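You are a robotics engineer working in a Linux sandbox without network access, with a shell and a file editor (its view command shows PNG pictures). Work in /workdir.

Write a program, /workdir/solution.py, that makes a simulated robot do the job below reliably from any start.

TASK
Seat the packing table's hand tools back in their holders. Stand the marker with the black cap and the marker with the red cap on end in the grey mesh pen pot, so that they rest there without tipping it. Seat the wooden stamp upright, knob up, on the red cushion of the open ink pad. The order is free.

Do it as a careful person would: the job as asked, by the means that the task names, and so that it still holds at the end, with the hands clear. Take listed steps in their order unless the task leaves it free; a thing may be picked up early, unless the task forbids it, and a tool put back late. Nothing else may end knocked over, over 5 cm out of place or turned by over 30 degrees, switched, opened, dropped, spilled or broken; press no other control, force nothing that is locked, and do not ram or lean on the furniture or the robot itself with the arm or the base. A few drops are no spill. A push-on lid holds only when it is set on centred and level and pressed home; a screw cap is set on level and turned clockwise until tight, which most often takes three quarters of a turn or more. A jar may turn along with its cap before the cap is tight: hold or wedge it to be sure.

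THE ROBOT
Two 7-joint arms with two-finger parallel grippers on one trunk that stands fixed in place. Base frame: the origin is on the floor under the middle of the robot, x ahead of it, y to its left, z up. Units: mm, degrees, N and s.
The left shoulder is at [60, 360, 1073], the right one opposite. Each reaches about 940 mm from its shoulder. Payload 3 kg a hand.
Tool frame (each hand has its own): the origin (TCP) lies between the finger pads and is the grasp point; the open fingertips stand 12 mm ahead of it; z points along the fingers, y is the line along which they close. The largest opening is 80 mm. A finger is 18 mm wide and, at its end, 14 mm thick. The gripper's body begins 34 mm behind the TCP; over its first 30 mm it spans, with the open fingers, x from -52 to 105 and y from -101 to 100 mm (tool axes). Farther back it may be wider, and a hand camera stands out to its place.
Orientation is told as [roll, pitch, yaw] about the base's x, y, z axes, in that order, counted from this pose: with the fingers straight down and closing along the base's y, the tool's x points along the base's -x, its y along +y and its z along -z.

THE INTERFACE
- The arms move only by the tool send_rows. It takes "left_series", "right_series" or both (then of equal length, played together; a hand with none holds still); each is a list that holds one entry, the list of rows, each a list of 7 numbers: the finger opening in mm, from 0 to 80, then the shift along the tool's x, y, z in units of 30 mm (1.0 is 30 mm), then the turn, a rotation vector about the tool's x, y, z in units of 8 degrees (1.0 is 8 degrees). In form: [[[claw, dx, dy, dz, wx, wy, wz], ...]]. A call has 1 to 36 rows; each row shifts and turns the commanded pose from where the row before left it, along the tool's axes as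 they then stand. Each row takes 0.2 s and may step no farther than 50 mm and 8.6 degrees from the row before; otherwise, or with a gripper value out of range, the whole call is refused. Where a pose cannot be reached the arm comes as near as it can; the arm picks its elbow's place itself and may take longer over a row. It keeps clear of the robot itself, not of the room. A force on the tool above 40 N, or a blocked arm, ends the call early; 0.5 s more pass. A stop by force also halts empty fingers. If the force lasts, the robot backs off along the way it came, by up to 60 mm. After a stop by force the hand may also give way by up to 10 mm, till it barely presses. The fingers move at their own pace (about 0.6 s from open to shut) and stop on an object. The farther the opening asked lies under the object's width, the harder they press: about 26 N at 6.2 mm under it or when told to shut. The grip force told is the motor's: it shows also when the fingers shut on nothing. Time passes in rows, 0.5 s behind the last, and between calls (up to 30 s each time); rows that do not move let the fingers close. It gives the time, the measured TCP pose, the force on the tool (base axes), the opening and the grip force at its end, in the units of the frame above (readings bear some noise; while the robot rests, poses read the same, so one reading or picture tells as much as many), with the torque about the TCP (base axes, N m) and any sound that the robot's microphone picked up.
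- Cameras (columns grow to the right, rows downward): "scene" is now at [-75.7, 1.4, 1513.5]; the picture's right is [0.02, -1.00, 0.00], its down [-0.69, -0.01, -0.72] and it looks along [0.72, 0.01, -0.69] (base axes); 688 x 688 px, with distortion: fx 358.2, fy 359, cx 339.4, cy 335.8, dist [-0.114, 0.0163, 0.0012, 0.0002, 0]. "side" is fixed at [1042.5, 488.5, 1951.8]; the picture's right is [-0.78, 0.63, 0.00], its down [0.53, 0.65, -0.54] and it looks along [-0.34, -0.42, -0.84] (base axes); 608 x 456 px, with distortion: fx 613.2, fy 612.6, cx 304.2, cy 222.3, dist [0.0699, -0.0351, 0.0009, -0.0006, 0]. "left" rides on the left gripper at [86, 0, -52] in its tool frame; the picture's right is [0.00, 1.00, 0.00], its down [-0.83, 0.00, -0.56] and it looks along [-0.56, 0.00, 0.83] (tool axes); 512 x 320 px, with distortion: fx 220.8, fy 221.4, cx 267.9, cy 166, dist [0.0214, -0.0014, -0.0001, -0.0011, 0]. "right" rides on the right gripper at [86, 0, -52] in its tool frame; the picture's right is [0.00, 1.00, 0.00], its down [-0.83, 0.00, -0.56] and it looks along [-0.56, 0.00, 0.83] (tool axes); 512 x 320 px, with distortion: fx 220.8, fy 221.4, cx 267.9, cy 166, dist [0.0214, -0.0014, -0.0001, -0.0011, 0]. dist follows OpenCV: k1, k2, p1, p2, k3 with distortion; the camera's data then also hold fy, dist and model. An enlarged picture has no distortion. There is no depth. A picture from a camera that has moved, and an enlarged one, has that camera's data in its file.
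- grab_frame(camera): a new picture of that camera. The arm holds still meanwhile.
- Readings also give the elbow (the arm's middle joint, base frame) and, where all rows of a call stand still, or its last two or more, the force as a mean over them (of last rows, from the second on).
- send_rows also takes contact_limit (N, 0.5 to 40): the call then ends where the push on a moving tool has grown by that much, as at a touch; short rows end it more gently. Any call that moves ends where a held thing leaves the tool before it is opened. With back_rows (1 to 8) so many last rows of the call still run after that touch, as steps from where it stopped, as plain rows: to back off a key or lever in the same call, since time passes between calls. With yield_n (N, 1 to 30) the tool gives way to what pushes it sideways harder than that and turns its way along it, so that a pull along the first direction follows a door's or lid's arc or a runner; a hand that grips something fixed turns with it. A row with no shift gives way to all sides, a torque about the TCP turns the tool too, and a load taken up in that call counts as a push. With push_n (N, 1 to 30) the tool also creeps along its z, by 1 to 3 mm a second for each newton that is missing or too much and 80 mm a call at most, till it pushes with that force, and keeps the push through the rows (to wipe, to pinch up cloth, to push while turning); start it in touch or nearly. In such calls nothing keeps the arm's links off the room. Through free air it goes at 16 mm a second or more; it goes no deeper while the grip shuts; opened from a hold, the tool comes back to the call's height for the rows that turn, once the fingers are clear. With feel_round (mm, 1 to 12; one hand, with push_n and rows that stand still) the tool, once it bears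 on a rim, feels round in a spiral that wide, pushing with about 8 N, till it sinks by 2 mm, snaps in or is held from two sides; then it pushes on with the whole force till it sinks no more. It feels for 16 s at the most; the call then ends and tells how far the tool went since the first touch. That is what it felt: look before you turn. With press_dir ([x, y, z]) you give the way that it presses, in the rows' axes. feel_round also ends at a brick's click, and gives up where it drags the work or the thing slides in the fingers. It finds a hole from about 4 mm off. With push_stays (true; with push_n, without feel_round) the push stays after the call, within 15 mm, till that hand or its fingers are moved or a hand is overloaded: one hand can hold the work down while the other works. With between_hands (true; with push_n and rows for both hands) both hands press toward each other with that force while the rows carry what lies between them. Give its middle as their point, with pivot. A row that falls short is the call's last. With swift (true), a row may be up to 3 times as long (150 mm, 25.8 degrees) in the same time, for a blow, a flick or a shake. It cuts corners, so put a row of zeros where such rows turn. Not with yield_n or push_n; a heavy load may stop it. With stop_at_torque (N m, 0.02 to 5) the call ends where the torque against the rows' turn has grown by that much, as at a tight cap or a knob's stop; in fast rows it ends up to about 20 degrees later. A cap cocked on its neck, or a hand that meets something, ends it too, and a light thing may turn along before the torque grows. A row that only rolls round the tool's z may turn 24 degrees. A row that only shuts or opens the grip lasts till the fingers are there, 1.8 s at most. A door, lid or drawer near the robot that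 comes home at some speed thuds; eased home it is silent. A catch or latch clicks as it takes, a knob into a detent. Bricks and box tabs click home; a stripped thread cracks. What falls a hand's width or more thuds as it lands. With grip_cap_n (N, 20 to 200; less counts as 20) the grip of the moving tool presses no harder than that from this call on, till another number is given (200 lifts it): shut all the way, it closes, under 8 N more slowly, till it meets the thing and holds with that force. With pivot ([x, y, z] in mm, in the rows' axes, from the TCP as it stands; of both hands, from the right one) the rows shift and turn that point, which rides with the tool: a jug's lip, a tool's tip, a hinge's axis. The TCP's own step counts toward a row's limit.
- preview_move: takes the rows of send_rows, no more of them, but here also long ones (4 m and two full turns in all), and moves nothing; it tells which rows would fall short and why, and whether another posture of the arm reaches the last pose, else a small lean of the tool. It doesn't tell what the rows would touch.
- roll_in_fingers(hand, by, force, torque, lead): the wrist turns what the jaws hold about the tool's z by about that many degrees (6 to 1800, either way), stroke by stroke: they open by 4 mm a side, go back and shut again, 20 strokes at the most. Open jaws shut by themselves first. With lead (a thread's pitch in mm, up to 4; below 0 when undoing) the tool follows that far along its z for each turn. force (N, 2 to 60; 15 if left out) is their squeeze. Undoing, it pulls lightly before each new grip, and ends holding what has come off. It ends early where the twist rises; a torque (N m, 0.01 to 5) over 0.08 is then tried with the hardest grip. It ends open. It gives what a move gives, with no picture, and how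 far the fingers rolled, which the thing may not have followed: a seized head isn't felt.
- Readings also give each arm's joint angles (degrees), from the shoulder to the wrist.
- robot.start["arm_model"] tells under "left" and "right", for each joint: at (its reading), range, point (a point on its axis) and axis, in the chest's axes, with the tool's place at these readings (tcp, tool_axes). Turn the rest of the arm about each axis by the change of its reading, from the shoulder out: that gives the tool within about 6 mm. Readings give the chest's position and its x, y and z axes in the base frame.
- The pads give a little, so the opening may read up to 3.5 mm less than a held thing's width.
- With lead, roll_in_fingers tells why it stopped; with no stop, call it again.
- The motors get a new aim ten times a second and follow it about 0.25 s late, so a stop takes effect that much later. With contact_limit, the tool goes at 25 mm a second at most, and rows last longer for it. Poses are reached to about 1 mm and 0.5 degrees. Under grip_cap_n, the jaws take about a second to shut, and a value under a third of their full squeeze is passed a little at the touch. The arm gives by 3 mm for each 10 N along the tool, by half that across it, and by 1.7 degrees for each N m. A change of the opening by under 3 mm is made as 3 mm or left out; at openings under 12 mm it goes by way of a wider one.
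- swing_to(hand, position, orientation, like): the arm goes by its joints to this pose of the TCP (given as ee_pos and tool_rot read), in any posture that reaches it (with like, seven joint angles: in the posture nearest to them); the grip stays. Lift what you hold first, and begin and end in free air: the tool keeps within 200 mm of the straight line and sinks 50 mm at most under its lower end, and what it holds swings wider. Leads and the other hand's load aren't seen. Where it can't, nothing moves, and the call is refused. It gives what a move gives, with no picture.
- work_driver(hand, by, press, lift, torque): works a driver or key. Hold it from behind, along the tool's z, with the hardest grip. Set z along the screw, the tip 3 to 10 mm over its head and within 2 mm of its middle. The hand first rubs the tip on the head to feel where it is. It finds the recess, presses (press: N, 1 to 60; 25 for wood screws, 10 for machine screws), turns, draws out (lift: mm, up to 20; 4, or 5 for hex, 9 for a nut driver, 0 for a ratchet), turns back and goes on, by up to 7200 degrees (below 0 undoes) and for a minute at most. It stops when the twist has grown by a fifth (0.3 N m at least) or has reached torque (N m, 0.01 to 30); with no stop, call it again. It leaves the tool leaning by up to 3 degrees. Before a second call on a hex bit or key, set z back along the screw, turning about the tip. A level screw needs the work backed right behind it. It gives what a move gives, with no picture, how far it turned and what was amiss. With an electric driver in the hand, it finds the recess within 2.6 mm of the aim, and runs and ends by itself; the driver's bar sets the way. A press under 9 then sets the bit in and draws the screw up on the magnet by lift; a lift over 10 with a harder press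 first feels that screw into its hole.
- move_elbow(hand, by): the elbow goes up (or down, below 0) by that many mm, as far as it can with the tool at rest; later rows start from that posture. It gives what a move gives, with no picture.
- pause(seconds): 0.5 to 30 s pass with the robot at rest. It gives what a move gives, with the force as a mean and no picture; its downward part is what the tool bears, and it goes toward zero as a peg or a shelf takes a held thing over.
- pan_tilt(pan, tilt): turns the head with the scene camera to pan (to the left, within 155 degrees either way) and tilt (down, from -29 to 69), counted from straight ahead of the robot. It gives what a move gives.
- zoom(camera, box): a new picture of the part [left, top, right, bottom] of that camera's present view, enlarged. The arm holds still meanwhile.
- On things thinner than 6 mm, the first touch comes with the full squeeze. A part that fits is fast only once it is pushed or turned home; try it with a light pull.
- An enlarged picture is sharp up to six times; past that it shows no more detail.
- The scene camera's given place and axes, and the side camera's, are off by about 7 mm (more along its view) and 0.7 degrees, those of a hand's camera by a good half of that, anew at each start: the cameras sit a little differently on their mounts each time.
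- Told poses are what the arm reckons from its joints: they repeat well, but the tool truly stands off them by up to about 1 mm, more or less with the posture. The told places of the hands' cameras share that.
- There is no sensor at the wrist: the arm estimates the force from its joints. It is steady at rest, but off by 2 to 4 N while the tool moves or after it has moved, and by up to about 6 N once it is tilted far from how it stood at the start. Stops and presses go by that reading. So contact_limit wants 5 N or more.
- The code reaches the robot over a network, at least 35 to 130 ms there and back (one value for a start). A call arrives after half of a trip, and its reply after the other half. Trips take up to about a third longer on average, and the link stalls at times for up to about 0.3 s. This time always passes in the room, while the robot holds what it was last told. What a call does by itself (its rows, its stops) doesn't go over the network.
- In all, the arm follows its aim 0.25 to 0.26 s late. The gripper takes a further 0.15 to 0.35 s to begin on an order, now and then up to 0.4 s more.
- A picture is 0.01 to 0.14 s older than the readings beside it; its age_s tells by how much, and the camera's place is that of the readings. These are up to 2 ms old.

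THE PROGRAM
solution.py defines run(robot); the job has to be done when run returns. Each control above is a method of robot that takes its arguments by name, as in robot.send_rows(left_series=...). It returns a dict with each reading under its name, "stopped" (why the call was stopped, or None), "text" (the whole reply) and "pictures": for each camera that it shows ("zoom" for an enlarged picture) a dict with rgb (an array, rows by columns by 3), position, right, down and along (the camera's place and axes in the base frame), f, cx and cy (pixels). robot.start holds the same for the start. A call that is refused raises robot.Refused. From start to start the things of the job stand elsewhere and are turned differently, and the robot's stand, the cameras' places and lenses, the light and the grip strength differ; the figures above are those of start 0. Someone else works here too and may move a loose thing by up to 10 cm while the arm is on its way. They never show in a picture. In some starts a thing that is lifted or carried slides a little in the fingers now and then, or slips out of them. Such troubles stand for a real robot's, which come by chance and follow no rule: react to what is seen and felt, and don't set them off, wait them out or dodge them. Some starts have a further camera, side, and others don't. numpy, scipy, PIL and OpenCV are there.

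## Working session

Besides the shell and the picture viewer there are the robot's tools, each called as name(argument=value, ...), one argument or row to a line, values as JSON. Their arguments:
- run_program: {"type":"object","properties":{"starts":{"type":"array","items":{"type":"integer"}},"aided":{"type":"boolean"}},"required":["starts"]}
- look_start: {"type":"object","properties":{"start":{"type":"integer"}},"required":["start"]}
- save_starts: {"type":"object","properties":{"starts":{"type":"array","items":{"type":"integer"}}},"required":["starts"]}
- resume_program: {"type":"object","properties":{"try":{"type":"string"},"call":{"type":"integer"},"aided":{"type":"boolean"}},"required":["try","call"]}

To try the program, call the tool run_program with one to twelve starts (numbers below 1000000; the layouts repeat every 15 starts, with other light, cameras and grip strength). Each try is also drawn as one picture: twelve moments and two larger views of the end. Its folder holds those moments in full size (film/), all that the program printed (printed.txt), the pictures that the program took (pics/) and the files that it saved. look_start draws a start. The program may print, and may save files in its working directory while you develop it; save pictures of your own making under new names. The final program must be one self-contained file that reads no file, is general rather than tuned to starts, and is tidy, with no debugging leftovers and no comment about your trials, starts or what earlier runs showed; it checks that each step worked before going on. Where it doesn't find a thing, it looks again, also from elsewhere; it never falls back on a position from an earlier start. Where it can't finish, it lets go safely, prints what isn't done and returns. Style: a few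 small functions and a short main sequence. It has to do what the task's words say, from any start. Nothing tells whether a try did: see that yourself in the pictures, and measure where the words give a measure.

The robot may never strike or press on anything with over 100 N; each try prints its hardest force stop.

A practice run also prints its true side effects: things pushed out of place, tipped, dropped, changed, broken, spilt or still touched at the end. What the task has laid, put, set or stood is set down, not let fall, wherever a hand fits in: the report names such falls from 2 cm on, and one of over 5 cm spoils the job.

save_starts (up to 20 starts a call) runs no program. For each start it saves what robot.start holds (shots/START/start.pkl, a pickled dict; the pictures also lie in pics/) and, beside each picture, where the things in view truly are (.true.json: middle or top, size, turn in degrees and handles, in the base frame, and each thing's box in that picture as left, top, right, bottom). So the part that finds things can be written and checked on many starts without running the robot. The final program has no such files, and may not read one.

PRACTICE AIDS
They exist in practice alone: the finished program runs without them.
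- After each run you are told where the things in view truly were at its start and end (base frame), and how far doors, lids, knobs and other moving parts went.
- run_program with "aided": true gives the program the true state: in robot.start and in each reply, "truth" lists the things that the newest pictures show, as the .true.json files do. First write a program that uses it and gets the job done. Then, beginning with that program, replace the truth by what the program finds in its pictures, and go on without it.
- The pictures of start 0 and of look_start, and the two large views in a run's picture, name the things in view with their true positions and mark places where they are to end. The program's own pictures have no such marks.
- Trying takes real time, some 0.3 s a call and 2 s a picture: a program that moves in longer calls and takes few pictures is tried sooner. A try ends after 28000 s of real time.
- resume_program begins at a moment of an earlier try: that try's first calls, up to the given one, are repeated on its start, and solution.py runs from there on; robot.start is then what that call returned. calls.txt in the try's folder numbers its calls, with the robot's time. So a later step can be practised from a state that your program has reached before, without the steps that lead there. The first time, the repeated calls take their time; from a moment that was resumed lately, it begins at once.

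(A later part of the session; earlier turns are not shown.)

run_program(
  starts=[1,2,3,4,5,6,7,8],
  aided=true,
)

```text
start 1: the program ran to its end; ended at 147 s after 138 calls; force stops 0; side effects: none; picture: runs/007_start1/film.png
truly, at the start (base frame, mm): marker pen middle [754.0, 178.0, 769.0], turned -169.0 degrees; pen pot top [853.0, 55.0, 764.0], turned -2.0 degrees; marker pen middle [718.0, -151.0, 769.0], turned 153.0 degrees; inspection stamp middle [838.0, -307.0, 798.0], turned -95.0 degrees; ink pad top [694.0, 279.0, 774.0], turned -81.0 degrees; ink pad middle [730.0, 285.0, 768.0], turned -81.0 degrees; pen pot middle [853.0, 55.0, 809.0], turned -2.0 degrees
truly, at the end (base frame, mm): marker pen middle [754.0, 178.0, 769.0], turned -169.0 degrees; pen pot top [853.0, 55.0, 764.0], turned -2.0 degrees; marker pen middle [872.0, 55.0, 831.0], turned -25.0 degrees; inspection stamp middle [694.0, 280.0, 812.0], turned -80.0 degrees; ink pad top [694.0, 279.0, 774.0], turned -81.0 degrees
truly, parts that move: top drawer slides from 0 (shut) to 315 (open) mm: 0 at the start, 0 to 0 on the way, 0 at the end; check scale tare button slides from 0 (shut) to 2 (open) mm: -0 at the start, -0 to -0 on the way, -0 at the end; second drawer slides from 0 (shut) to 315 (open) mm: 0 at the start, 0 to 0 on the way, 0 at the end
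 -45.1, 10.8, -125.0] 37.6
look pick red marker [0. 0. 0.] [0. 0. 0.]
feel left [ 721. -187.  811.  -19.  -41. -205.] [ 0.5  0.5 -1.2  0.   0.2 -0.1]  [40.5, 68.1, -5.8, 63.2, -46.3, 7.6, -120.7] 37.6
look pick red marker [0. 0. 0.] [0. 0. 0.]
feel left [ 721. -187.  776.  -19.  -41. -205.] [-0.2  0.2  0.3  0.   0.2 -0.1]  [40.9, 73.3, -6.9, 58.6, -46.2, 6.9, -119.6] 37.6
grip 0 19.4
move left [ 720. -187.  991.  -19.  -41. -205.] [1.2 1.5 0.3 0.1 0.1 0.1] [35.7, 47.5, 3.9, 74.3, -41.3, 17.7, -132.8] 19.4
look held red marker [ 0.9 -0.6 -0. ] [0.2 0.4 0.9]
   MOVED ('blue and white tea cup', False, 0) [1.006e+03 1.000e+00 7.940e+02] -> [1008.   98.  794.] -52.0 0 tcp [835.  74. 990.] t 127.5
   MOVED ('blue and white tea cup', False, 1) [1008.   98.  794.] -> [1.006e+03 1.000e+00 7.940e+02] 3.0 0 tcp [835.  74. 990.] t 127.5
   MOVED ('blue and white tea cup', False, 2) [1008.   98.  794.] -> [1016.  192.  794.] 51.0 0 tcp [835.  74. 990.] t 127.5
   MOVED ('celadon tea cup', False, 0) [1133.    4.  794.] -> [1137.   97.  794.] -122.0 0 tcp [835.  74. 990.] t 127.5
   MOVED ('celadon tea cup', False, 1) [1137.   97.  794.] -> [1133.    4.  794.] 12.0 0 tcp [835.  74. 990.] t 127.5
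move left [836.  74. 991.  -9. -16. -30.] [-0.4 -0.2 -0.6 -0.1  0.1  0.1] [24.8, 48.9, -8.4, 62.1, 12.1, 52.0, -15.6] 19.4
look held red marker [ 0.  -1.3  0.1] [ 0.3  0.  -0.1]
look holder pot [0. 0. 0.] [0. 0. 0.]
   MOVED ('celadon tea cup', False, 0) [1137.   97.  794.] -> [1133.    4.  794.] 12.0 0 tcp [862.  59. 990.] t 129.2
   MOVED ('celadon tea cup', False, 1) [1133.    4.  794.] -> [1137.   97.  794.] -122.0 0 tcp [862.  59. 990.] t 129.2
move left [863.  59. 990. -22. -39. -30.] [-1.  -0.3 -0.3  0.2  0.   0.5] [20.1, 47.0, 2.0, 77.2, 21.3, 12.1, -28.0] 19.4
look held red marker [1.1 0.4 0.4] [ 0.2 -0.2  0. ]
look holder2 pot [0. 0. 0.] [0. 0. 0.]
feel left [863.  59. 875. -22. -39. -30.] [ 0.9  0.6  5.5 -0.2 -0.  -0.2] stopped in row 8 (left hand): the force on the tool changed by as much [17.8, 58.7, 6.6, 72.9, 24.6, 4.3, -35.4] 19.4
look down red marker [ 1.  -0.5  1. ] [ 0.4  1.  -0. ]
grip 38.0 38.3
grip 80 79.9
park left [-13.0, -35.2, -6.9, 145.1, 6.9, 63.8, -61.8] None
mount left [[ 86.9   0.  -51. ]]
mount right [[ 85.7   0.5 -52. ]]
survey red marker [872.  55. 831.] 0.0
survey black marker [754. 178. 769.] 90.0
survey pot [853.  55. 760.] 0.0
survey pad [694. 279. 760.] 0.0
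survey stamp [694. 280. 774.] 0.0
todo ['black marker']
RESULT todo ['black marker']

start 2: the program ran to its end; ended at 284 s after 264 calls; force stops 0; side effects: stamp tipped; stamp is still touched; picture: runs/007_start2/film.png
truly, at the start (base frame, mm): marker pen middle [647.0, 75.0, 769.0], turned -54.0 degrees; pen pot top [783.0, 53.0, 764.0], turned 173.0 degrees; marker pen middle [707.0, -261.0, 769.0], turned 146.0 degrees; inspection stamp middle [649.0, -441.0, 798.0], turned 33.0 degrees; ink pad top [688.0, 280.0, 774.0], turned 96.0 degrees; ink pad middle [652.0, 276.0, 768.0], turned 96.0 degrees; pen pot middle [783.0, 53.0, 809.0], turned 173.0 degrees; blue and white tea cup middle [958.0, 98.0, 794.0], turned -52.0 degrees; blue and white tea cup middle [966.0, 192.0, 794.0], turned 51.0 degrees; blue and white tea cup middle [956.0, 1.0, 794.0], turned 3.0 degrees; blue and white tea cup middle [968.0, 293.0, 794.0], turned 25.0 degrees; gold label sticker middle [895.0, 415.0, 760.0], turned -90.0 degrees
truly, at the end (base frame, mm): marker pen middle [797.0, 53.0, 831.0], turned 56.0 degrees; pen pot top [783.0, 53.0, 764.0], turned 173.0 degrees; marker pen middle [707.0, -261.0, 769.0], turned 146.0 degrees; inspection stamp middle [656.0, -208.0, 776.0], turned -66.0 degrees; ink pad top [688.0, 280.0, 774.0], turned 96.0 degrees; pen pot middle [783.0, 53.0, 809.0], turned 173.0 degrees; top drawer middle [752.0, -230.0, 509.0], slid to 0.0 (shut 0.0, open 315.0); shipping box middle [975.0, -280.0, 825.0], turned -90.0 degrees; blue and white tea cup middle [956.0, 1.0, 794.0], turned 3.0 degrees; blue and white tea cup middle [958.0, 98.0, 794.0], turned -52.0 degrees
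truly, parts that move: top drawer slides from 0 (shut) to 315 (open) mm: 0 at the start, 0 to 0 on the way, 0 at the end; second drawer slides from 0 (shut) to 315 (open) mm: 0 at the start, 0 to 0 on the way, 0 at the end
 86.4   0.  -50.7]]
mount right [[ 85.9  -1.  -52.3]]
STAMP LIES {'name': 'inspection stamp', 'centre': [656.0, -208.0, 776.0], 'size': [58.0, 32.0, 77.0], 'yaw': -66.0, 'tilt': 91, 'foot_top_z': [759.0, 792.0]}
survey red marker [ 707. -261.  769.] 90.0
survey black marker [797.  53. 831.] 0.0
survey pot [783.  53. 760.] 0.0
survey pad [688. 280. 760.] 0.0
todo ['red marker']
preview right every row is in reach
STEP red marker right True 4.0 [ 666. -234.  776.  -25.  -37.  146.] [760.  53. 880.  -0. -45.  -0.]
move right [ 666. -234.  886.  -25.  -37.  146.] [ 0.9 -0.1  1.3  0.1 -0.1 -0.2] [-2.4, 24.3, 19.0, 121.0, -90.8, 38.4, -55.1] 37.6
look pick red marker [0. 0. 0.] [0. 0. 0.]
feel right [ 666. -234.  811.  -25.  -37.  146.] [ 0.   0.6  0.1 -0.2  0.   0.1]  [0.2, 34.2, 16.5, 117.3, -99.7, 40.0, -46.0] 37.6
look pick red marker [0. 0. 0.] [0. 0. 0.]
feel right [ 666. -234.  776.  -25.  -37.  146.] [ 0.6  0.9 31.3 -0.1 -0.1  0.1] stopped in row 2 (right hand): the force on the tool changed by as muc [0.4, 34.8, 16.3, 116.9, -100.1, 40.0, -45.6] 37.8
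TROUBLE the hand met something on its way down to the red marker time_s: 264.0 None [ 667. -233.  807.  -25.  -37.  146.]
grip 80 79.8
park right [-12.9, -35.0, -7.1, 144.9, 7.2, 63.8, -61.8] None
mount left [[ 86.4   0.  -50.7]]
mount right [[ 86.   -0.9 -52.3]]
STAMP LIES {'name': 'inspection stamp', 'centre': [656.0, -208.0, 776.0], 'size': [58.0, 32.0, 77.0], 'yaw': -66.0, 'tilt': 91, 'foot_top_z': [759.0, 792.0]}
survey red marker [ 707. -261.  769.] 90.0
survey black marker [797.  53. 831.] 0.0
survey pot [783.  53. 760.] 0.0
survey pad [688. 280. 760.] 0.0
todo ['red marker']
preview right every row is in reach
STEP red marker right True 4.0 [ 666. -234.  776.  -25.  -37.  146.] [760.  53. 880.  -0. -45.  -0.]
move right [ 666. -234.  886.  -25.  -37.  146.] [ 1.  -1.6 -1.1 -0.2  0.  -0.4] [-2.6, 24.5, 19.2, 121.0, -91.0, 38.8, -54.8] 37.6
look pick red marker [0. 0. 0.] [0. 0. 0.]
feel right [ 666. -234.  811.  -25.  -37.  146.] [-0.4 -0.3 -0.2 -0.2 -0.1  0. ]  [0.0, 34.2, 16.7, 117.4, -100.0, 40.1, -45.8] 37.6
look pick red marker [0. 0. 0.] [0. 0. 0.]
feel right [ 666. -234.  776.  -25.  -37.  146.] [-0.4  0.1 31.2 -0.2 -0.1  0. ] stopped in row 1 (right hand): the force on the tool changed by as muc [0.1, 34.7, 16.5, 117.1, -100.4, 40.2, -45.4] 37.8
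TROUBLE the hand met something on its way down to the red marker time_s: 284.4 None [ 666. -234.  807.  -25.  -37.  146.]
RESULT todo ['red marker']

start 3: the program ran to its end; ended at 193 s after 167 calls; force stops 0; side effects: none; picture: runs/007_start3/film.png
truly, at the start (base frame, mm): marker pen middle [654.0, 78.0, 769.0], turned 18.0 degrees; pen pot top [667.0, -18.0, 764.0], turned 82.0 degrees; marker pen middle [615.0, -293.0, 769.0], turned -98.0 degrees; inspection stamp middle [802.0, -442.0, 798.0], turned 165.0 degrees; ink pad top [675.0, 225.0, 774.0], turned -38.0 degrees; ink pad middle [697.0, 254.0, 768.0], turned -38.0 degrees; pen pot middle [667.0, -18.0, 809.0], turned 82.0 degrees
truly, at the end (base frame, mm): marker pen middle [683.0, -18.0, 831.0], turned -103.0 degrees; pen pot top [667.0, -18.0, 764.0], turned 82.0 degrees; marker pen middle [652.0, -18.0, 831.0], turned -10.0 degrees; inspection stamp middle [675.0, 225.0, 812.0], turned 142.0 degrees; ink pad top [675.0, 226.0, 774.0], turned -38.0 degrees
truly, parts that move: top drawer slides from 0 (shut) to 315 (open) mm: 0 at the start, 0 to 0 on the way, 0 at the end; check scale tare button slides from 0 (shut) to 2 (open) mm: -0 at the start, -0 to -0 on the way, -0 at the end; second drawer slides from 0 (shut) to 315 (open) mm: 0 at the start, 0 to 0 on the way, 0 at the end
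pot [0. 0. 0.] [0. 0. 0.]
feel left [ 686.   -7.  874.  -50.   13. -105.] [-0.3 -0.1  6.4 -0.  -0.1  0.2] stopped in row 8 (left hand): the force on the tool changed by as much [-20.0, 62.9, 54.8, 89.7, 7.3, 43.5, -97.3] 19.1
look down black marker [ 0.3  0.1 -0.9] [ 0.9 -0.5 -0. ]
grip 38.0 38.2
grip 80 79.6
park left [-13.5, -35.1, -6.5, 145.2, 7.5, 63.6, -61.9] None
mount left [[ 86.6  -0.1 -51.2]]
mount right [[ 86.6   0.6 -52.5]]
survey red marker [ 615. -293.  769.] 90.0
survey black marker [683. -18. 831.] 0.0
survey pot [667. -18. 760.] 0.0
survey pad [675. 226. 760.] 0.0
survey stamp [675. 225. 774.] 0.0
todo ['red marker']
preview right every row is in reach
STEP red marker right True 4.5 [ 608. -342.  776.   45.   -6.  -98.] [644. -16. 880. -12. -43. -15.]
move right [ 608. -342.  886.   45.   -6.  -98.] [-0.2 -0.5  0.2 -0.2 -0.   0.1] [-13.8, 20.3, 5.1, 124.3, 57.6, 53.9, 45.7] 38.0
look pick red marker [0. 0. 0.] [0. 0. 0.]
feel right [ 608. -342.  811.   45.   -6.  -98.] [-0.5  0.3 -0.3  0.3 -0.  -0. ]  [-14.2, 30.5, 6.1, 121.4, 61.8, 49.7, 38.4] 38.0
look pick red marker [0. 0. 0.] [0. 0. 0.]
feel right [ 608. -342.  776.   45.   -6.  -98.] [-0.3  0.  -0.2 -0.2  0.1  0.1]  [-14.1, 35.3, 6.4, 119.4, 63.0, 47.5, 35.7] 38.0
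grip 0 19.6
move right [ 608. -341. 1030.   44.   -6.  -98.] [ 1.1 -0.4 -0.8  0.1  0.2 -0.1] [-13.8, 5.6, 3.4, 122.5, 50.3, 65.6, 60.0] 19.6
look held red marker [-1.2  0.3 -0.2] [-0.1  0.  -1. ]
move right [ 614.   -8. 1030.   -5.  -17.  -15.] [ 1.2  0.3  0.3  0.  -0.1 -0.2] [17.8, 16.4, 18.6, 107.2, -25.8, 48.2, 66.2] 19.6
look held red marker [0.8 1.2 1. ] [-0.3  0.1  0.2]
look holder pot [0. 0. 0.] [0. 0. 0.]
move right [ 645.  -16. 1031.  -12.  -43.  -15.] [-1.  -0.3  0.9  0.3  0.1  0.3] [26.5, 16.0, 9.0, 111.6, -64.7, 39.6, 96.7] 19.6
look held red marker [ 0.2  0.2 -0.6] [-0.  -0.2  0. ]
look holder2 pot [0. 0. 0.] [0. 0. 0.]
feel right [645. -16. 874. -12. -43. -15.] [ 0.8 -0.3  6.2 -0.3 -0.  -0.3] stopped in row 11 (right hand): the force on the tool changed by as mu [28.1, 31.6, 6.5, 109.1, -82.9, 36.0, 117.7] 19.3
look down red marker [0.2 0.3 0.3] [0.1 0.1 0. ]
grip 38.0 38.4
grip 80 79.6
park right [-14.2, -35.1, -5.8, 145.2, 7.7, 63.8, -62.1] None
mount left [[ 86.6  -0.1 -51.2]]
mount right [[ 86.9   0.8 -52.3]]
survey red marker [652. -18. 831.] 0.0
survey black marker [683. -18. 831.] 0.0
survey pot [667. -18. 760.] 0.0
survey pad [675. 226. 760.] 0.0
survey stamp [675. 225. 774.] 0.0
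todo []
RESULT todo []

start 4: the program ran to its end; ended at 265 s after 242 calls; force stops 0; side effects: none; picture: runs/007_start4/film.png
truly, at the start (base frame, mm): marker pen middle [587.0, 105.0, 769.0], turned -109.0 degrees; pen pot top [746.0, -188.0, 764.0], turned 160.0 degrees; marker pen middle [602.0, -156.0, 769.0], turned 2.0 degrees; inspection stamp middle [573.0, -353.0, 798.0], turned -71.0 degrees; ink pad top [707.0, 267.0, 774.0], turned 85.0 degrees; pen pot middle [746.0, -188.0, 809.0], turned 160.0 degrees; ink pad middle [671.0, 270.0, 768.0], turned 85.0 degrees; blue and white tea cup middle [916.0, 143.0, 794.0], turned 51.0 degrees; blue and white tea cup middle [918.0, 243.0, 794.0], turned 25.0 degrees; gold label sticker middle [845.0, 365.0, 760.0], turned -90.0 degrees; blue and white tea cup middle [908.0, 48.0, 794.0], turned -52.0 degrees; shipping box middle [925.0, -330.0, 825.0], turned -90.0 degrees; gold label sticker middle [845.0, 405.0, 760.0], turned -90.0 degrees
truly, at the end (base frame, mm): marker pen middle [758.0, -180.0, 831.0], turned -42.0 degrees; pen pot top [746.0, -188.0, 764.0], turned 160.0 degrees; marker pen middle [738.0, -203.0, 831.0], turned 41.0 degrees; inspection stamp middle [707.0, 267.0, 812.0], turned -95.0 degrees; ink pad top [708.0, 266.0, 774.0], turned 85.0 degrees
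truly, parts that move: top drawer slides from 0 (shut) to 315 (open) mm: 0 at the start, 0 to 0 on the way, 0 at the end; check scale tare button slides from 0 (shut) to 2 (open) mm: -0 at the start, -0 to -0 on the way, -0 at the end
l right [ 553. -158.  776.    2.  -45.  182.] [ 0.4  0.8 67.3 -0.1 -0.   0. ]  [-104.0, -40.0, 133.1, 148.1, 2.6, -33.3, -138.9] 38.1
grip 0 0.0
TROUBLE the fingers missed the red marker time_s: 211.9 None [ 553. -157.  843.    1.  -45.  182.]
grip 80 79.8
park right [-13.5, -35.2, -6.6, 145.2, 7.4, 63.6, -62.0] None
mount left [[ 86.5   0.1 -51.1]]
mount right [[ 85.1  -0.7 -50.3]]
survey red marker [ 602. -156.  769.] 90.0
survey black marker [ 758. -180.  831.] 0.0
survey pot [ 746. -188.  760.] 0.0
survey pad [708. 266. 760.] 0.0
survey stamp [707. 267. 774.] 0.0
todo ['red marker']
preview right every row is in reach
STEP red marker right True 4.0 [ 553. -158.  776.    2.  -45.  182.] [ 733. -207.  880.   32.  -32.   45.]
move right [ 553. -158.  886.    2.  -45.  182.] [-0.3  0.3 -0.8  0.1  0.3  0.1] [-45.5, 28.3, 65.7, 139.4, -125.2, 35.5, -57.9] 38.5
look pick red marker [0. 0. 0.] [0. 0. 0.]
feel right [ 553. -158.  811.    2.  -45.  182.] [ 0.1 -0.6  0.6 -0.  -0.   0.1]  [-37.7, 41.1, 56.5, 137.1, -136.7, 44.4, -53.6] 38.5
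look pick red marker [0. 0. 0.] [0. 0. 0.]
feel right [ 553. -158.  776.    2.  -45.  182.] [-0.6 -0.8 -0.8  0.  -0.   0. ]  [-34.9, 47.0, 52.7, 135.4, -141.6, 47.9, -52.1] 38.5
grip 0 16.1
move right [ 552. -158. 1030.    2.  -45.  182.] [-0.6 -0.5 -0.3 -0.1 -0.3  0.1] [-43.3, -15.1, 58.0, 144.4, -70.7, -0.8, -92.2] 16.1
look held red marker [ 0.7 -0.5 -0.4] [ 0.  -0.8  0.9]
move right [ 711. -229. 1030.   13.  -13.   45.] [ 0.  -0.  -1.   0.1 -0.  -0.4] [-18.9, 17.6, 30.6, 109.2, 2.5, 40.8, -36.9] 16.1
look held red marker [-0.8  1.   1.3] [ 0.6 -0.4 -0.1]
look holder pot [0. 0. 0.] [0. 0. 0.]
move right [ 735. -207. 1030.   32.  -31.   45.] [-0.4  1.1  0.5  0.2  0.2  0.1] [-37.8, 25.5, 54.0, 116.5, 31.2, 12.7, -66.7] 16.1
look held red marker [ 0.5 -0.4 -0.9] [-0.2 -0.1 -0. ]
look holder2 pot [0. 0. 0.] [0. 0. 0.]
feel right [ 735. -207.  875.   32.  -31.   45.] [ 0.5 -0.8  6.8 -0.3 -0.2 -0.1] stopped in row 11 (right hand): the force on the tool changed by as mu [-33.7, 46.4, 50.6, 116.0, 26.1, -3.4, -75.2] 16.1
look down red marker [ 0.3 -0.1 -0.3] [0.3 0.1 0. ]
grip 38.0 38.1
grip 80 79.8
park right [-13.5, -35.2, -6.4, 145.2, 7.2, 63.7, -61.9] None
mount left [[ 86.5   0.  -51.1]]
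mount right [[ 85.2  -0.8 -50.4]]
survey red marker [ 738. -203.  831.] 0.0
survey black marker [ 758. -180.  831.] 0.0
survey pot [ 746. -188.  760.] 0.0
survey pad [708. 266. 760.] 0.0
survey stamp [707. 267. 774.] 0.0
todo []
RESULT todo []

start 5: the program ran to its end; ended at 121 s after 115 calls; force stops 0; side effects: none; picture: runs/007_start5/film.png
truly, at the start (base frame, mm): marker pen middle [726.0, 147.0, 769.0], turned 171.0 degrees; pen pot top [665.0, -289.0, 764.0], turned 96.0 degrees; marker pen middle [691.0, -389.0, 769.0], turned 176.0 degrees; inspection stamp middle [595.0, -446.0, 798.0], turned 17.0 degrees; ink pad top [619.0, 246.0, 774.0], turned -25.0 degrees; pen pot middle [665.0, -289.0, 809.0], turned 96.0 degrees; ink pad middle [634.0, 279.0, 768.0], turned -25.0 degrees; blue and white tea cup middle [916.0, 143.0, 794.0], turned 51.0 degrees; blue and white tea cup middle [908.0, 48.0, 794.0], turned -52.0 degrees; blue and white tea cup middle [918.0, 243.0, 794.0], turned 25.0 degrees; blue and white tea cup middle [906.0, -49.0, 794.0], turned 3.0 degrees
truly, at the end (base frame, mm): marker pen middle [681.0, -288.0, 831.0], turned 140.0 degrees; pen pot top [665.0, -289.0, 764.0], turned 96.0 degrees; marker pen middle [691.0, -389.0, 769.0], turned 176.0 degrees; inspection stamp middle [619.0, 245.0, 812.0], turned -25.0 degrees; ink pad top [619.0, 246.0, 774.0], turned -25.0 degrees; pen pot middle [665.0, -289.0, 809.0], turned 96.0 degrees
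truly, parts that move: top drawer slides from 0 (shut) to 315 (open) mm: 0 at the start, 0 to 0 on the way, 0 at the end; check scale tare button slides from 0 (shut) to 2 (open) mm: -0 at the start, -0 to -0 on the way, -0 at the end
ch [24.4, 54.7, 11.4, 81.1, -16.2, 42.0, 33.4] 15.4
look down black marker [ 0.3 -0.4  0.2] [0.9 5.8 0.1]
   MOVED ('marker pen', False, 0) [675. -40. 773.] -> [676. -39. 769.] 171.0 0 tcp [674. -42. 777.] t 73.3
grip 38.0 38.4
grip 80 80.0
park left [-13.2, -35.0, -6.7, 145.0, 7.2, 63.8, -62.0] None
mount left [[ 86.7   0.  -51.1]]
mount right [[ 85.5  -0.5 -52.3]]
survey red marker [ 691. -389.  769.] 90.0
survey black marker [676. -39. 769.] 90.0
survey pot [ 665. -289.  760.] 0.0
survey pad [619. 246. 760.] 0.0
survey stamp [619. 245. 774.] 0.0
todo ['black marker', 'red marker']
preview right every row is in reach
STEP black marker right True 3.2 [628. -31. 776.  -7. -44. 171.] [ 686. -294.  880.   32.   32.  135.]
move right [628. -31. 886.  -7. -44. 171.] [-0.2  0.9  1.1  0.1  0.1 -0.1] [9.0, 29.6, 25.4, 115.1, -95.9, 36.8, -60.7] 37.9
look pick black marker [0. 0. 0.] [0. 0. 0.]
feel right [628. -31. 811.  -7. -44. 171.] [ 0.1 -1.  -0.6  0.1  0.2 -0.1]  [11.8, 39.1, 22.3, 111.3, -105.3, 38.1, -51.9] 37.9
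look pick black marker [0. 0. 0.] [0. 0. 0.]
feel right [628. -31. 776.  -7. -44. 171.] [ 0.5 -0.3 -0.2 -0.5 -0.2  0. ]  [12.2, 44.1, 22.3, 108.9, -109.4, 40.2, -49.0] 37.9
grip 0 19.2
move right [628. -32. 980.  -8. -45. 171.] [ 0.6 -1.4 -0.2  0.   0.1  0. ] [6.5, 18.6, 27.8, 117.5, -81.6, 35.9, -74.2] 19.2
look held black marker [-0.6 -0.6  0.4] [-0.  -0.1  0. ]
move right [ 708. -316.  980.   13.   13.  135.] [-0.   1.2 -0.1  0.1 -0.1  0.4] [-30.2, 36.1, 39.2, 88.1, -8.3, 74.5, -126.9] 19.2
look held black marker [-0.4  0.2 -0.7] [-0.2 -0.1 -0. ]
look holder pot [0. 0. 0.] [0. 0. 0.]
move right [ 686. -294.  980.   32.   32.  135.] [ 0.4 -0.3  0.2  0.2 -0.3 -0.2] [-30.6, 49.4, 41.7, 72.5, 4.0, 96.8, -127.8] 19.2
look held black marker [ 0.4  0.3 -0.2] [-0.   0.2  0. ]
look holder2 pot [0. 0. 0.] [0. 0. 0.]
feel right [ 686. -294.  874.   32.   32.  135.] [ 0.1  0.1  6.  -0.   0.5  0.2] stopped in row 8 (right hand): the force on the tool changed by as muc [-28.7, 56.7, 38.6, 74.1, 0.9, 89.4, -131.2] 19.2
look down black marker [ 1.2 -0.2  0.5] [-0.5 -1.2  0. ]
grip 38.0 38.2
grip 80 80.0
park right [-13.2, -35.2, -6.7, 145.2, 6.9, 63.6, -61.5] None
mount left [[ 86.7   0.  -51.1]]
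mount right [[ 85.5  -0.1 -52.3]]
survey red marker [ 691. -389.  769.] 90.0
survey black marker [ 681. -288.  831.] 0.0
survey pot [ 665. -289.  760.] 0.0
survey pad [619. 246. 760.] 0.0
survey stamp [619. 245. 774.] 0.0
todo ['red marker']
RESULT todo ['red marker']

start 6: the program ran to its end; ended at 324 s after 281 calls; force stops 0; side effects: none; picture: runs/007_start6/film.png
truly, at the start (base frame, mm): marker pen middle [744.0, 25.0, 769.0], turned 41.0 degrees; pen pot top [782.0, -235.0, 764.0], turned 20.0 degrees; marker pen middle [690.0, -83.0, 769.0], turned 23.0 degrees; inspection stamp middle [765.0, -525.0, 798.0], turned -159.0 degrees; ink pad top [654.0, 219.0, 774.0], turned -128.0 degrees; ink pad middle [682.0, 197.0, 768.0], turned -128.0 degrees; pen pot middle [782.0, -235.0, 809.0], turned 20.0 degrees
truly, at the end (base frame, mm): marker pen middle [796.0, -234.0, 831.0], turned 41.0 degrees; pen pot top [782.0, -235.0, 764.0], turned 20.0 degrees; marker pen middle [690.0, -83.0, 769.0], turned 23.0 degrees; inspection stamp middle [654.0, 220.0, 812.0], turned -128.0 degrees; ink pad top [654.0, 219.0, 774.0], turned -128.0 degrees; pen pot middle [782.0, -235.0, 809.0], turned 20.0 degrees; blue and white tea cup middle [956.0, -99.0, 794.0], turned 3.0 degrees; ink pad middle [682.0, 197.0, 768.0], turned -128.0 degrees; blue and white tea cup middle [958.0, -2.0, 794.0], turned -51.0 degrees; blue and white tea cup middle [966.0, 93.0, 794.0], turned 51.0 degrees; top drawer middle [752.0, -330.0, 509.0], slid to 0.0 (shut 0.0, open 315.0); cup tray middle [1025.0, 50.0, 771.0], turned -89.0 degrees; shipping box middle [975.0, -380.0, 825.0], turned -90.0 degrees; celadon tea cup middle [1083.0, -96.0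, 794.0], turned 12.0 degrees; blue and white tea cup middle [968.0, 193.0, 794.0], turned 25.0 degrees
truly, parts that move: top drawer slides from 0 (shut) to 315 (open) mm: 0 at the start, 0 to 0 on the way, 0 at the end; check scale tare button slides from 0 (shut) to 2 (open) mm: -0 at the start, -0 to -0 on the way, -0 at the end
4, -32.4, -178.7] 38.4
look pick red marker [0. 0. 0.] [0. 0. 0.]
feel right [ 645. -102.  776.   18.  -41.  203.] [-0.2  0.1 34.4 -0.3  0.4  0.1]  [25.7, 41.5, -1.7, 126.5, 0.4, -32.5, -178.7] 38.4
grip 0 0.0
TROUBLE the fingers missed the red marker time_s: 274.9 None [ 645. -102.  810.   17.  -41.  203.]
grip 80 80.0
park right [-12.7, -35.1, -7.2, 145.0, 6.8, 63.9, -61.3] None
mount left [[ 86.5   0.  -50.7]]
mount right [[ 86.1   0.9 -52.3]]
survey red marker [690. -83. 769.] 90.0
survey black marker [ 796. -234.  831.] 0.0
survey pot [ 782. -235.  760.] 0.0
survey pad [654. 219. 760.] 0.0
survey stamp [654. 220. 774.] 0.0
todo ['red marker']
preview right every row is in reach
STEP red marker right True 4.4 [ 645. -102.  776.   18.  -41.  203.] [ 762. -245.  881.   12.  -43.   15.]
move right [ 645. -102.  886.   18.  -41.  203.] [ 0.2 -0.4 -0.3  0.2 -0.1  0. ] [20.1, 30.0, 5.5, 131.2, 7.0, -26.6, -186.9] 37.6
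look pick red marker [0. 0. 0.] [0. 0. 0.]
feel right [ 645. -102.  811.   18.  -41.  203.] [-0.5  0.  -0.  -0.3 -0.   0.1]  [26.1, 41.6, -2.0, 126.6, 0.8, -33.1, -178.8] 37.6
look pick red marker [0. 0. 0.] [0. 0. 0.]
feel right [ 645. -102.  776.   18.  -41.  203.] [-0.2  0.2 34.3 -0.4  0.5  0. ]  [25.8, 41.5, -1.8, 126.6, 0.4, -32.5, -178.6] 37.6
grip 0 0.0
TROUBLE the fingers missed the red marker time_s: 299.5 None [ 645. -102.  810.   17.  -41.  203.]
grip 80 80.0
park right [-12.3, -35.1, -7.5, 145.1, 6.7, 63.7, -61.6] None
mount left [[ 86.5   0.  -50.7]]
mount right [[ 85.9   0.8 -52.4]]
survey red marker [690. -83. 769.] 90.0
survey black marker [ 796. -234.  831.] 0.0
survey pot [ 782. -235.  760.] 0.0
survey pad [654. 219. 760.] 0.0
survey stamp [654. 220. 774.] 0.0
todo ['red marker']
preview right every row is in reach
STEP red marker right True 4.4 [ 645. -102.  776.   18.  -41.  203.] [ 762. -245.  881.   12.  -43.   15.]
move right [ 645. -102.  886.   18.  -41.  203.] [ 1.3 -1.  -0.8 -0.3 -0.1 -0.5] [23.4, 30.0, 1.4, 131.1, 4.4, -26.2, -182.9] 37.4
look pick red marker [0. 0. 0.] [0. 0. 0.]
feel right [ 645. -102.  811.   18.  -41.  203.] [ 0.4 -0.1  1.   0.1  0.   0. ]  [24.1, 41.6, 0.1, 126.5, 1.5, -33.1, -180.5] 37.4
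look pick red marker [0. 0. 0.] [0. 0. 0.]
feel right [ 645. -102.  776.   18.  -41.  203.] [ 0.3  0.  36.1  0.1  0.   0. ]  [24.1, 41.5, 0.1, 126.6, 1.5, -33.1, -180.5] 37.4
grip 0 0.0
TROUBLE the fingers missed the red marker time_s: 324.1 None [ 645. -102.  812.   17.  -41.  203.]
RESULT todo ['red marker']

start 7: the program ran to its end; ended at 309 s after 280 calls; force stops 0; side effects: none; picture: runs/007_start7/film.png
truly, at the start (base frame, mm): marker pen middle [762.0, 40.0, 769.0], turned -154.0 degrees; pen pot top [794.0, -146.0, 764.0], turned -175.0 degrees; marker pen middle [650.0, -184.0, 769.0], turned 30.0 degrees; inspection stamp middle [648.0, -384.0, 798.0], turned -132.0 degrees; ink pad top [661.0, 279.0, 774.0], turned -123.0 degrees; ink pad middle [691.0, 259.0, 768.0], turned -123.0 degrees; pen pot middle [794.0, -146.0, 809.0], turned -175.0 degrees
truly, at the end (base frame, mm): marker pen middle [811.0, -146.0, 831.0], turned 47.0 degrees; pen pot top [794.0, -146.0, 764.0], turned -175.0 degrees; marker pen middle [650.0, -184.0, 769.0], turned 30.0 degrees; inspection stamp middle [660.0, 280.0, 812.0], turned -123.0 degrees; ink pad top [661.0, 278.0, 774.0], turned -123.0 degrees; pen pot middle [794.0, -146.0, 809.0], turned -175.0 degrees; top drawer middle [752.0, -280.0, 509.0], slid to 0.0 (shut 0.0, open 315.0); blue and white tea cup middle [956.0, -49.0, 794.0], turned 3.0 degrees; shipping box middle [975.0, -330.0, 825.0], turned -90.0 degrees; blue and white tea cup middle [958.0, 48.0, 794.0], turned -52.0 degrees
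truly, parts that move: top drawer slides from 0 (shut) to 315 (open) mm: 0 at the start, 0 to 0 on the way, 0 at the end; check scale tare button slides from 0 (shut) to 2 (open) mm: -0 at the start, -0 to -0 on the way, -0 at the end
0. 0. 0.] [0. 0. 0.]
feel right [ 608. -208.  776.   22.  -39.  210.] [ 2.3 -0.  55.4  0.1  1.1  0.1]  [156.7, -38.9, -145.2, 140.8, -2.5, -33.2, -209.9] 38.1
grip 0 0.0
TROUBLE the fingers missed the red marker time_s: 262.4 None [ 610. -209.  831.   23.  -38.  210.]
grip 80 80.1
park right [-13.3, -35.1, -6.7, 145.0, 7.1, 63.9, -61.8] None
mount left [[ 86.8   0.4 -50.8]]
mount right [[ 86.3  -1.1 -52.2]]
survey red marker [ 650. -184.  769.] 90.0
survey black marker [ 811. -146.  831.] 0.0
survey pot [ 794. -146.  760.] 0.0
survey pad [661. 278. 760.] 0.0
survey stamp [660. 280. 774.] 0.0
todo ['red marker']
preview right every row is in reach
STEP red marker right True 5.0 [ 608. -208.  776.   22.  -39.  210.] [ 771. -148.  880.   12.  -43.   15.]
move right [ 608. -208.  886.   22.  -39.  210.] [ 0.4  0.4  0.7  0.2 -0.2  0. ] [151.2, -30.2, -139.0, 144.6, -2.3, -29.5, -206.8] 38.1
look pick red marker [0. 0. 0.] [0. 0. 0.]
feel right [ 608. -208.  811.   22.  -39.  210.] [ 1.7 -0.2 32.5 -0.3  0.4  0. ]  [156.1, -36.9, -144.1, 141.9, -1.4, -33.1, -209.9] 38.1
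look pick red marker [0. 0. 0.] [0. 0. 0.]
feel right [ 608. -208.  776.   22.  -39.  210.] [ 3.4 -1.1 55.7  0.   1.5  0.2]  [156.4, -38.7, -145.1, 140.7, -2.7, -32.4, -209.9] 38.1
grip 0 0.0
TROUBLE the fingers missed the red marker time_s: 285.6 None [ 611. -210.  832.   23.  -37.  210.]
grip 80 80.1
park right [-13.2, -35.1, -6.8, 145.1, 7.0, 63.7, -61.7] None
mount left [[ 86.9   0.3 -50.8]]
mount right [[ 85.9  -0.8 -52.3]]
survey red marker [ 650. -184.  769.] 90.0
survey black marker [ 811. -146.  831.] 0.0
survey pot [ 794. -146.  760.] 0.0
survey pad [661. 278. 760.] 0.0
survey stamp [660. 280. 774.] 0.0
todo ['red marker']
preview right every row is in reach
STEP red marker right True 5.0 [ 608. -208.  776.   22.  -39.  210.] [ 771. -148.  880.   12.  -43.   15.]
move right [ 608. -208.  886.   22.  -39.  210.] [-0.3  1.   0.7  0.2  0.   0.1] [151.7, -29.8, -139.5, 144.6, -2.8, -29.3, -206.1] 38.1
look pick red marker [0. 0. 0.] [0. 0. 0.]
feel right [ 608. -208.  811.   22.  -39.  210.] [ 2.3 -0.1 32.8  0.1  0.5 -0.1]  [155.6, -37.2, -143.9, 141.8, -2.1, -32.9, -209.5] 38.1
look pick red marker [0. 0. 0.] [0. 0. 0.]
feel right [ 608. -208.  776.   22.  -39.  210.] [ 3.2 -0.5 55.2 -0.   1.1  0.2]  [156.9, -38.8, -145.4, 140.7, -2.6, -33.0, -209.8] 38.1
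grip 0 0.0
TROUBLE the fingers missed the red marker time_s: 308.7 None [ 611. -209.  831.   23.  -38.  210.]
RESULT todo ['red marker']

start 8: the program ran to its end; ended at 201 s after 179 calls; force stops 0; side effects: none; picture: runs/007_start8/film.png
truly, at the start (base frame, mm): marker pen middle [614.0, 71.0, 769.0], turned 98.0 degrees; pen pot top [773.0, -31.0, 764.0], turned 140.0 degrees; marker pen middle [641.0, -168.0, 769.0], turned -21.0 degrees; inspection stamp middle [808.0, -443.0, 798.0], turned 101.0 degrees; ink pad top [736.0, 255.0, 774.0], turned -155.0 degrees; ink pad middle [751.0, 222.0, 768.0], turned -155.0 degrees; pen pot middle [773.0, -31.0, 809.0], turned 140.0 degrees
truly, at the end (base frame, mm): marker pen middle [791.0, -32.0, 831.0], turned 79.0 degrees; pen pot top [773.0, -31.0, 764.0], turned 140.0 degrees; marker pen middle [758.0, -40.0, 831.0], turned 13.0 degrees; inspection stamp middle [737.0, 254.0, 812.0], turned 26.0 degrees; ink pad top [736.0, 255.0, 774.0], turned -155.0 degrees
truly, parts that move: top drawer slides from 0 (shut) to 315 (open) mm: 0 at the start, 0 to 0 on the way, 0 at the end
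 [0. 0. 0.]
feel right [787. -39. 876.  44. -12.  75.] [ 0.4 -0.3  5.5  0.  -0.4 -0.2] stopped in row 8 (right hand): the force on the tool changed by as muc [-20.6, 68.2, 55.2, 83.5, -15.3, 25.8, -62.2] 19.2
look down black marker [ 0.3 -0.7  1. ] [-0.   0.2  0. ]
grip 38.0 38.4
grip 80 79.7
park right [-13.4, -35.0, -6.5, 145.1, 7.2, 63.7, -61.9] None
mount left [[ 86.2   0.2 -51.4]]
mount right [[ 86.8   0.1 -52.4]]
survey red marker [ 641. -168.  769.] 90.0
survey black marker [790. -32. 831.] 0.0
survey pot [773. -31. 760.] 0.0
survey pad [736. 255. 760.] 0.0
survey stamp [737. 254. 774.] 0.0
todo ['red marker']
preview right every row is in reach
STEP red marker right True 3.9 [ 595. -150.  776.  -16.  -42.  159.] [750. -33. 880.  12. -43.  15.]
move right [ 595. -150.  886.  -16.  -42.  159.] [ 0.8  0.3  0.4 -0.2 -0.1 -0.2] [-7.4, 20.5, 33.3, 129.9, -98.9, 39.6, -51.3] 38.4
look pick red marker [0. 0. 0.] [0. 0. 0.]
feel right [ 595. -150.  811.  -16.  -42.  159.] [-0.1 -0.3  0.5 -0.1 -0.1 -0.1]  [-4.0, 31.7, 29.9, 126.5, -109.5, 43.8, -42.2] 38.4
look pick red marker [0. 0. 0.] [0. 0. 0.]
feel right [ 595. -150.  776.  -16.  -42.  159.] [-1.4  0.4 -0.6  0.3  0.3  0.4]  [-2.6, 37.0, 28.2, 124.3, -113.4, 45.0, -39.4] 38.4
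grip 0 15.8
move right [ 594. -150. 1030.  -16.  -42.  159.] [-0.4  0.1 -0.2  0.   0.1  0. ] [-10.4, -0.6, 35.4, 133.2, -68.6, 32.3, -78.6] 15.8
look held red marker [-0.6 -1.1 -0. ] [0.7 1.8 1. ]
move right [ 720.  -41. 1030.    5.  -17.   15.] [ 0.3 -0.8  0.7  0.  -0.3 -0.1] [0.5, 29.3, 30.7, 93.3, -25.5, 45.1, 26.3] 15.8
look held red marker [-0.1 -0.2 -0.6] [-0.3  1.8 -0.1]
look holder pot [0. 0. 0.] [0. 0. 0.]
move right [ 754.  -42. 1031.   12.  -44.   15.] [-0.1 -0.3  0.5  0.2 -0.1 -0.1] [11.3, 28.0, 11.1, 101.1, -52.8, 9.4, 53.4] 15.8
look held red marker [-0.1  0.1  0.2] [-0.2  0.1  0. ]
look holder2 pot [0. 0. 0.] [0. 0. 0.]
feel right [754. -42. 876.  12. -44.  15.] [ 0.  -0.3  5.5 -0.2  0.1  0.1] stopped in row 11 (right hand): the force on the tool changed by as mu [29.3, 44.8, -13.9, 91.6, -79.7, -4.0, 89.8] 15.8
look down red marker [-0.1 -0.4  1. ] [ 0.3 -0.1 -0. ]
grip 38.0 37.8
grip 80 80.0
park right [-13.3, -35.1, -6.7, 145.1, 7.3, 63.7, -61.8] None
mount left [[ 86.3   0.2 -51.2]]
mount right [[ 87.2   0.4 -52.6]]
survey red marker [758. -40. 831.] 0.0
survey black marker [791. -32. 831.] 0.0
survey pot [773. -31. 760.] 0.0
survey pad [736. 255. 760.] 0.0
survey stamp [737. 254. 774.] 0.0
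todo []
RESULT todo []
```

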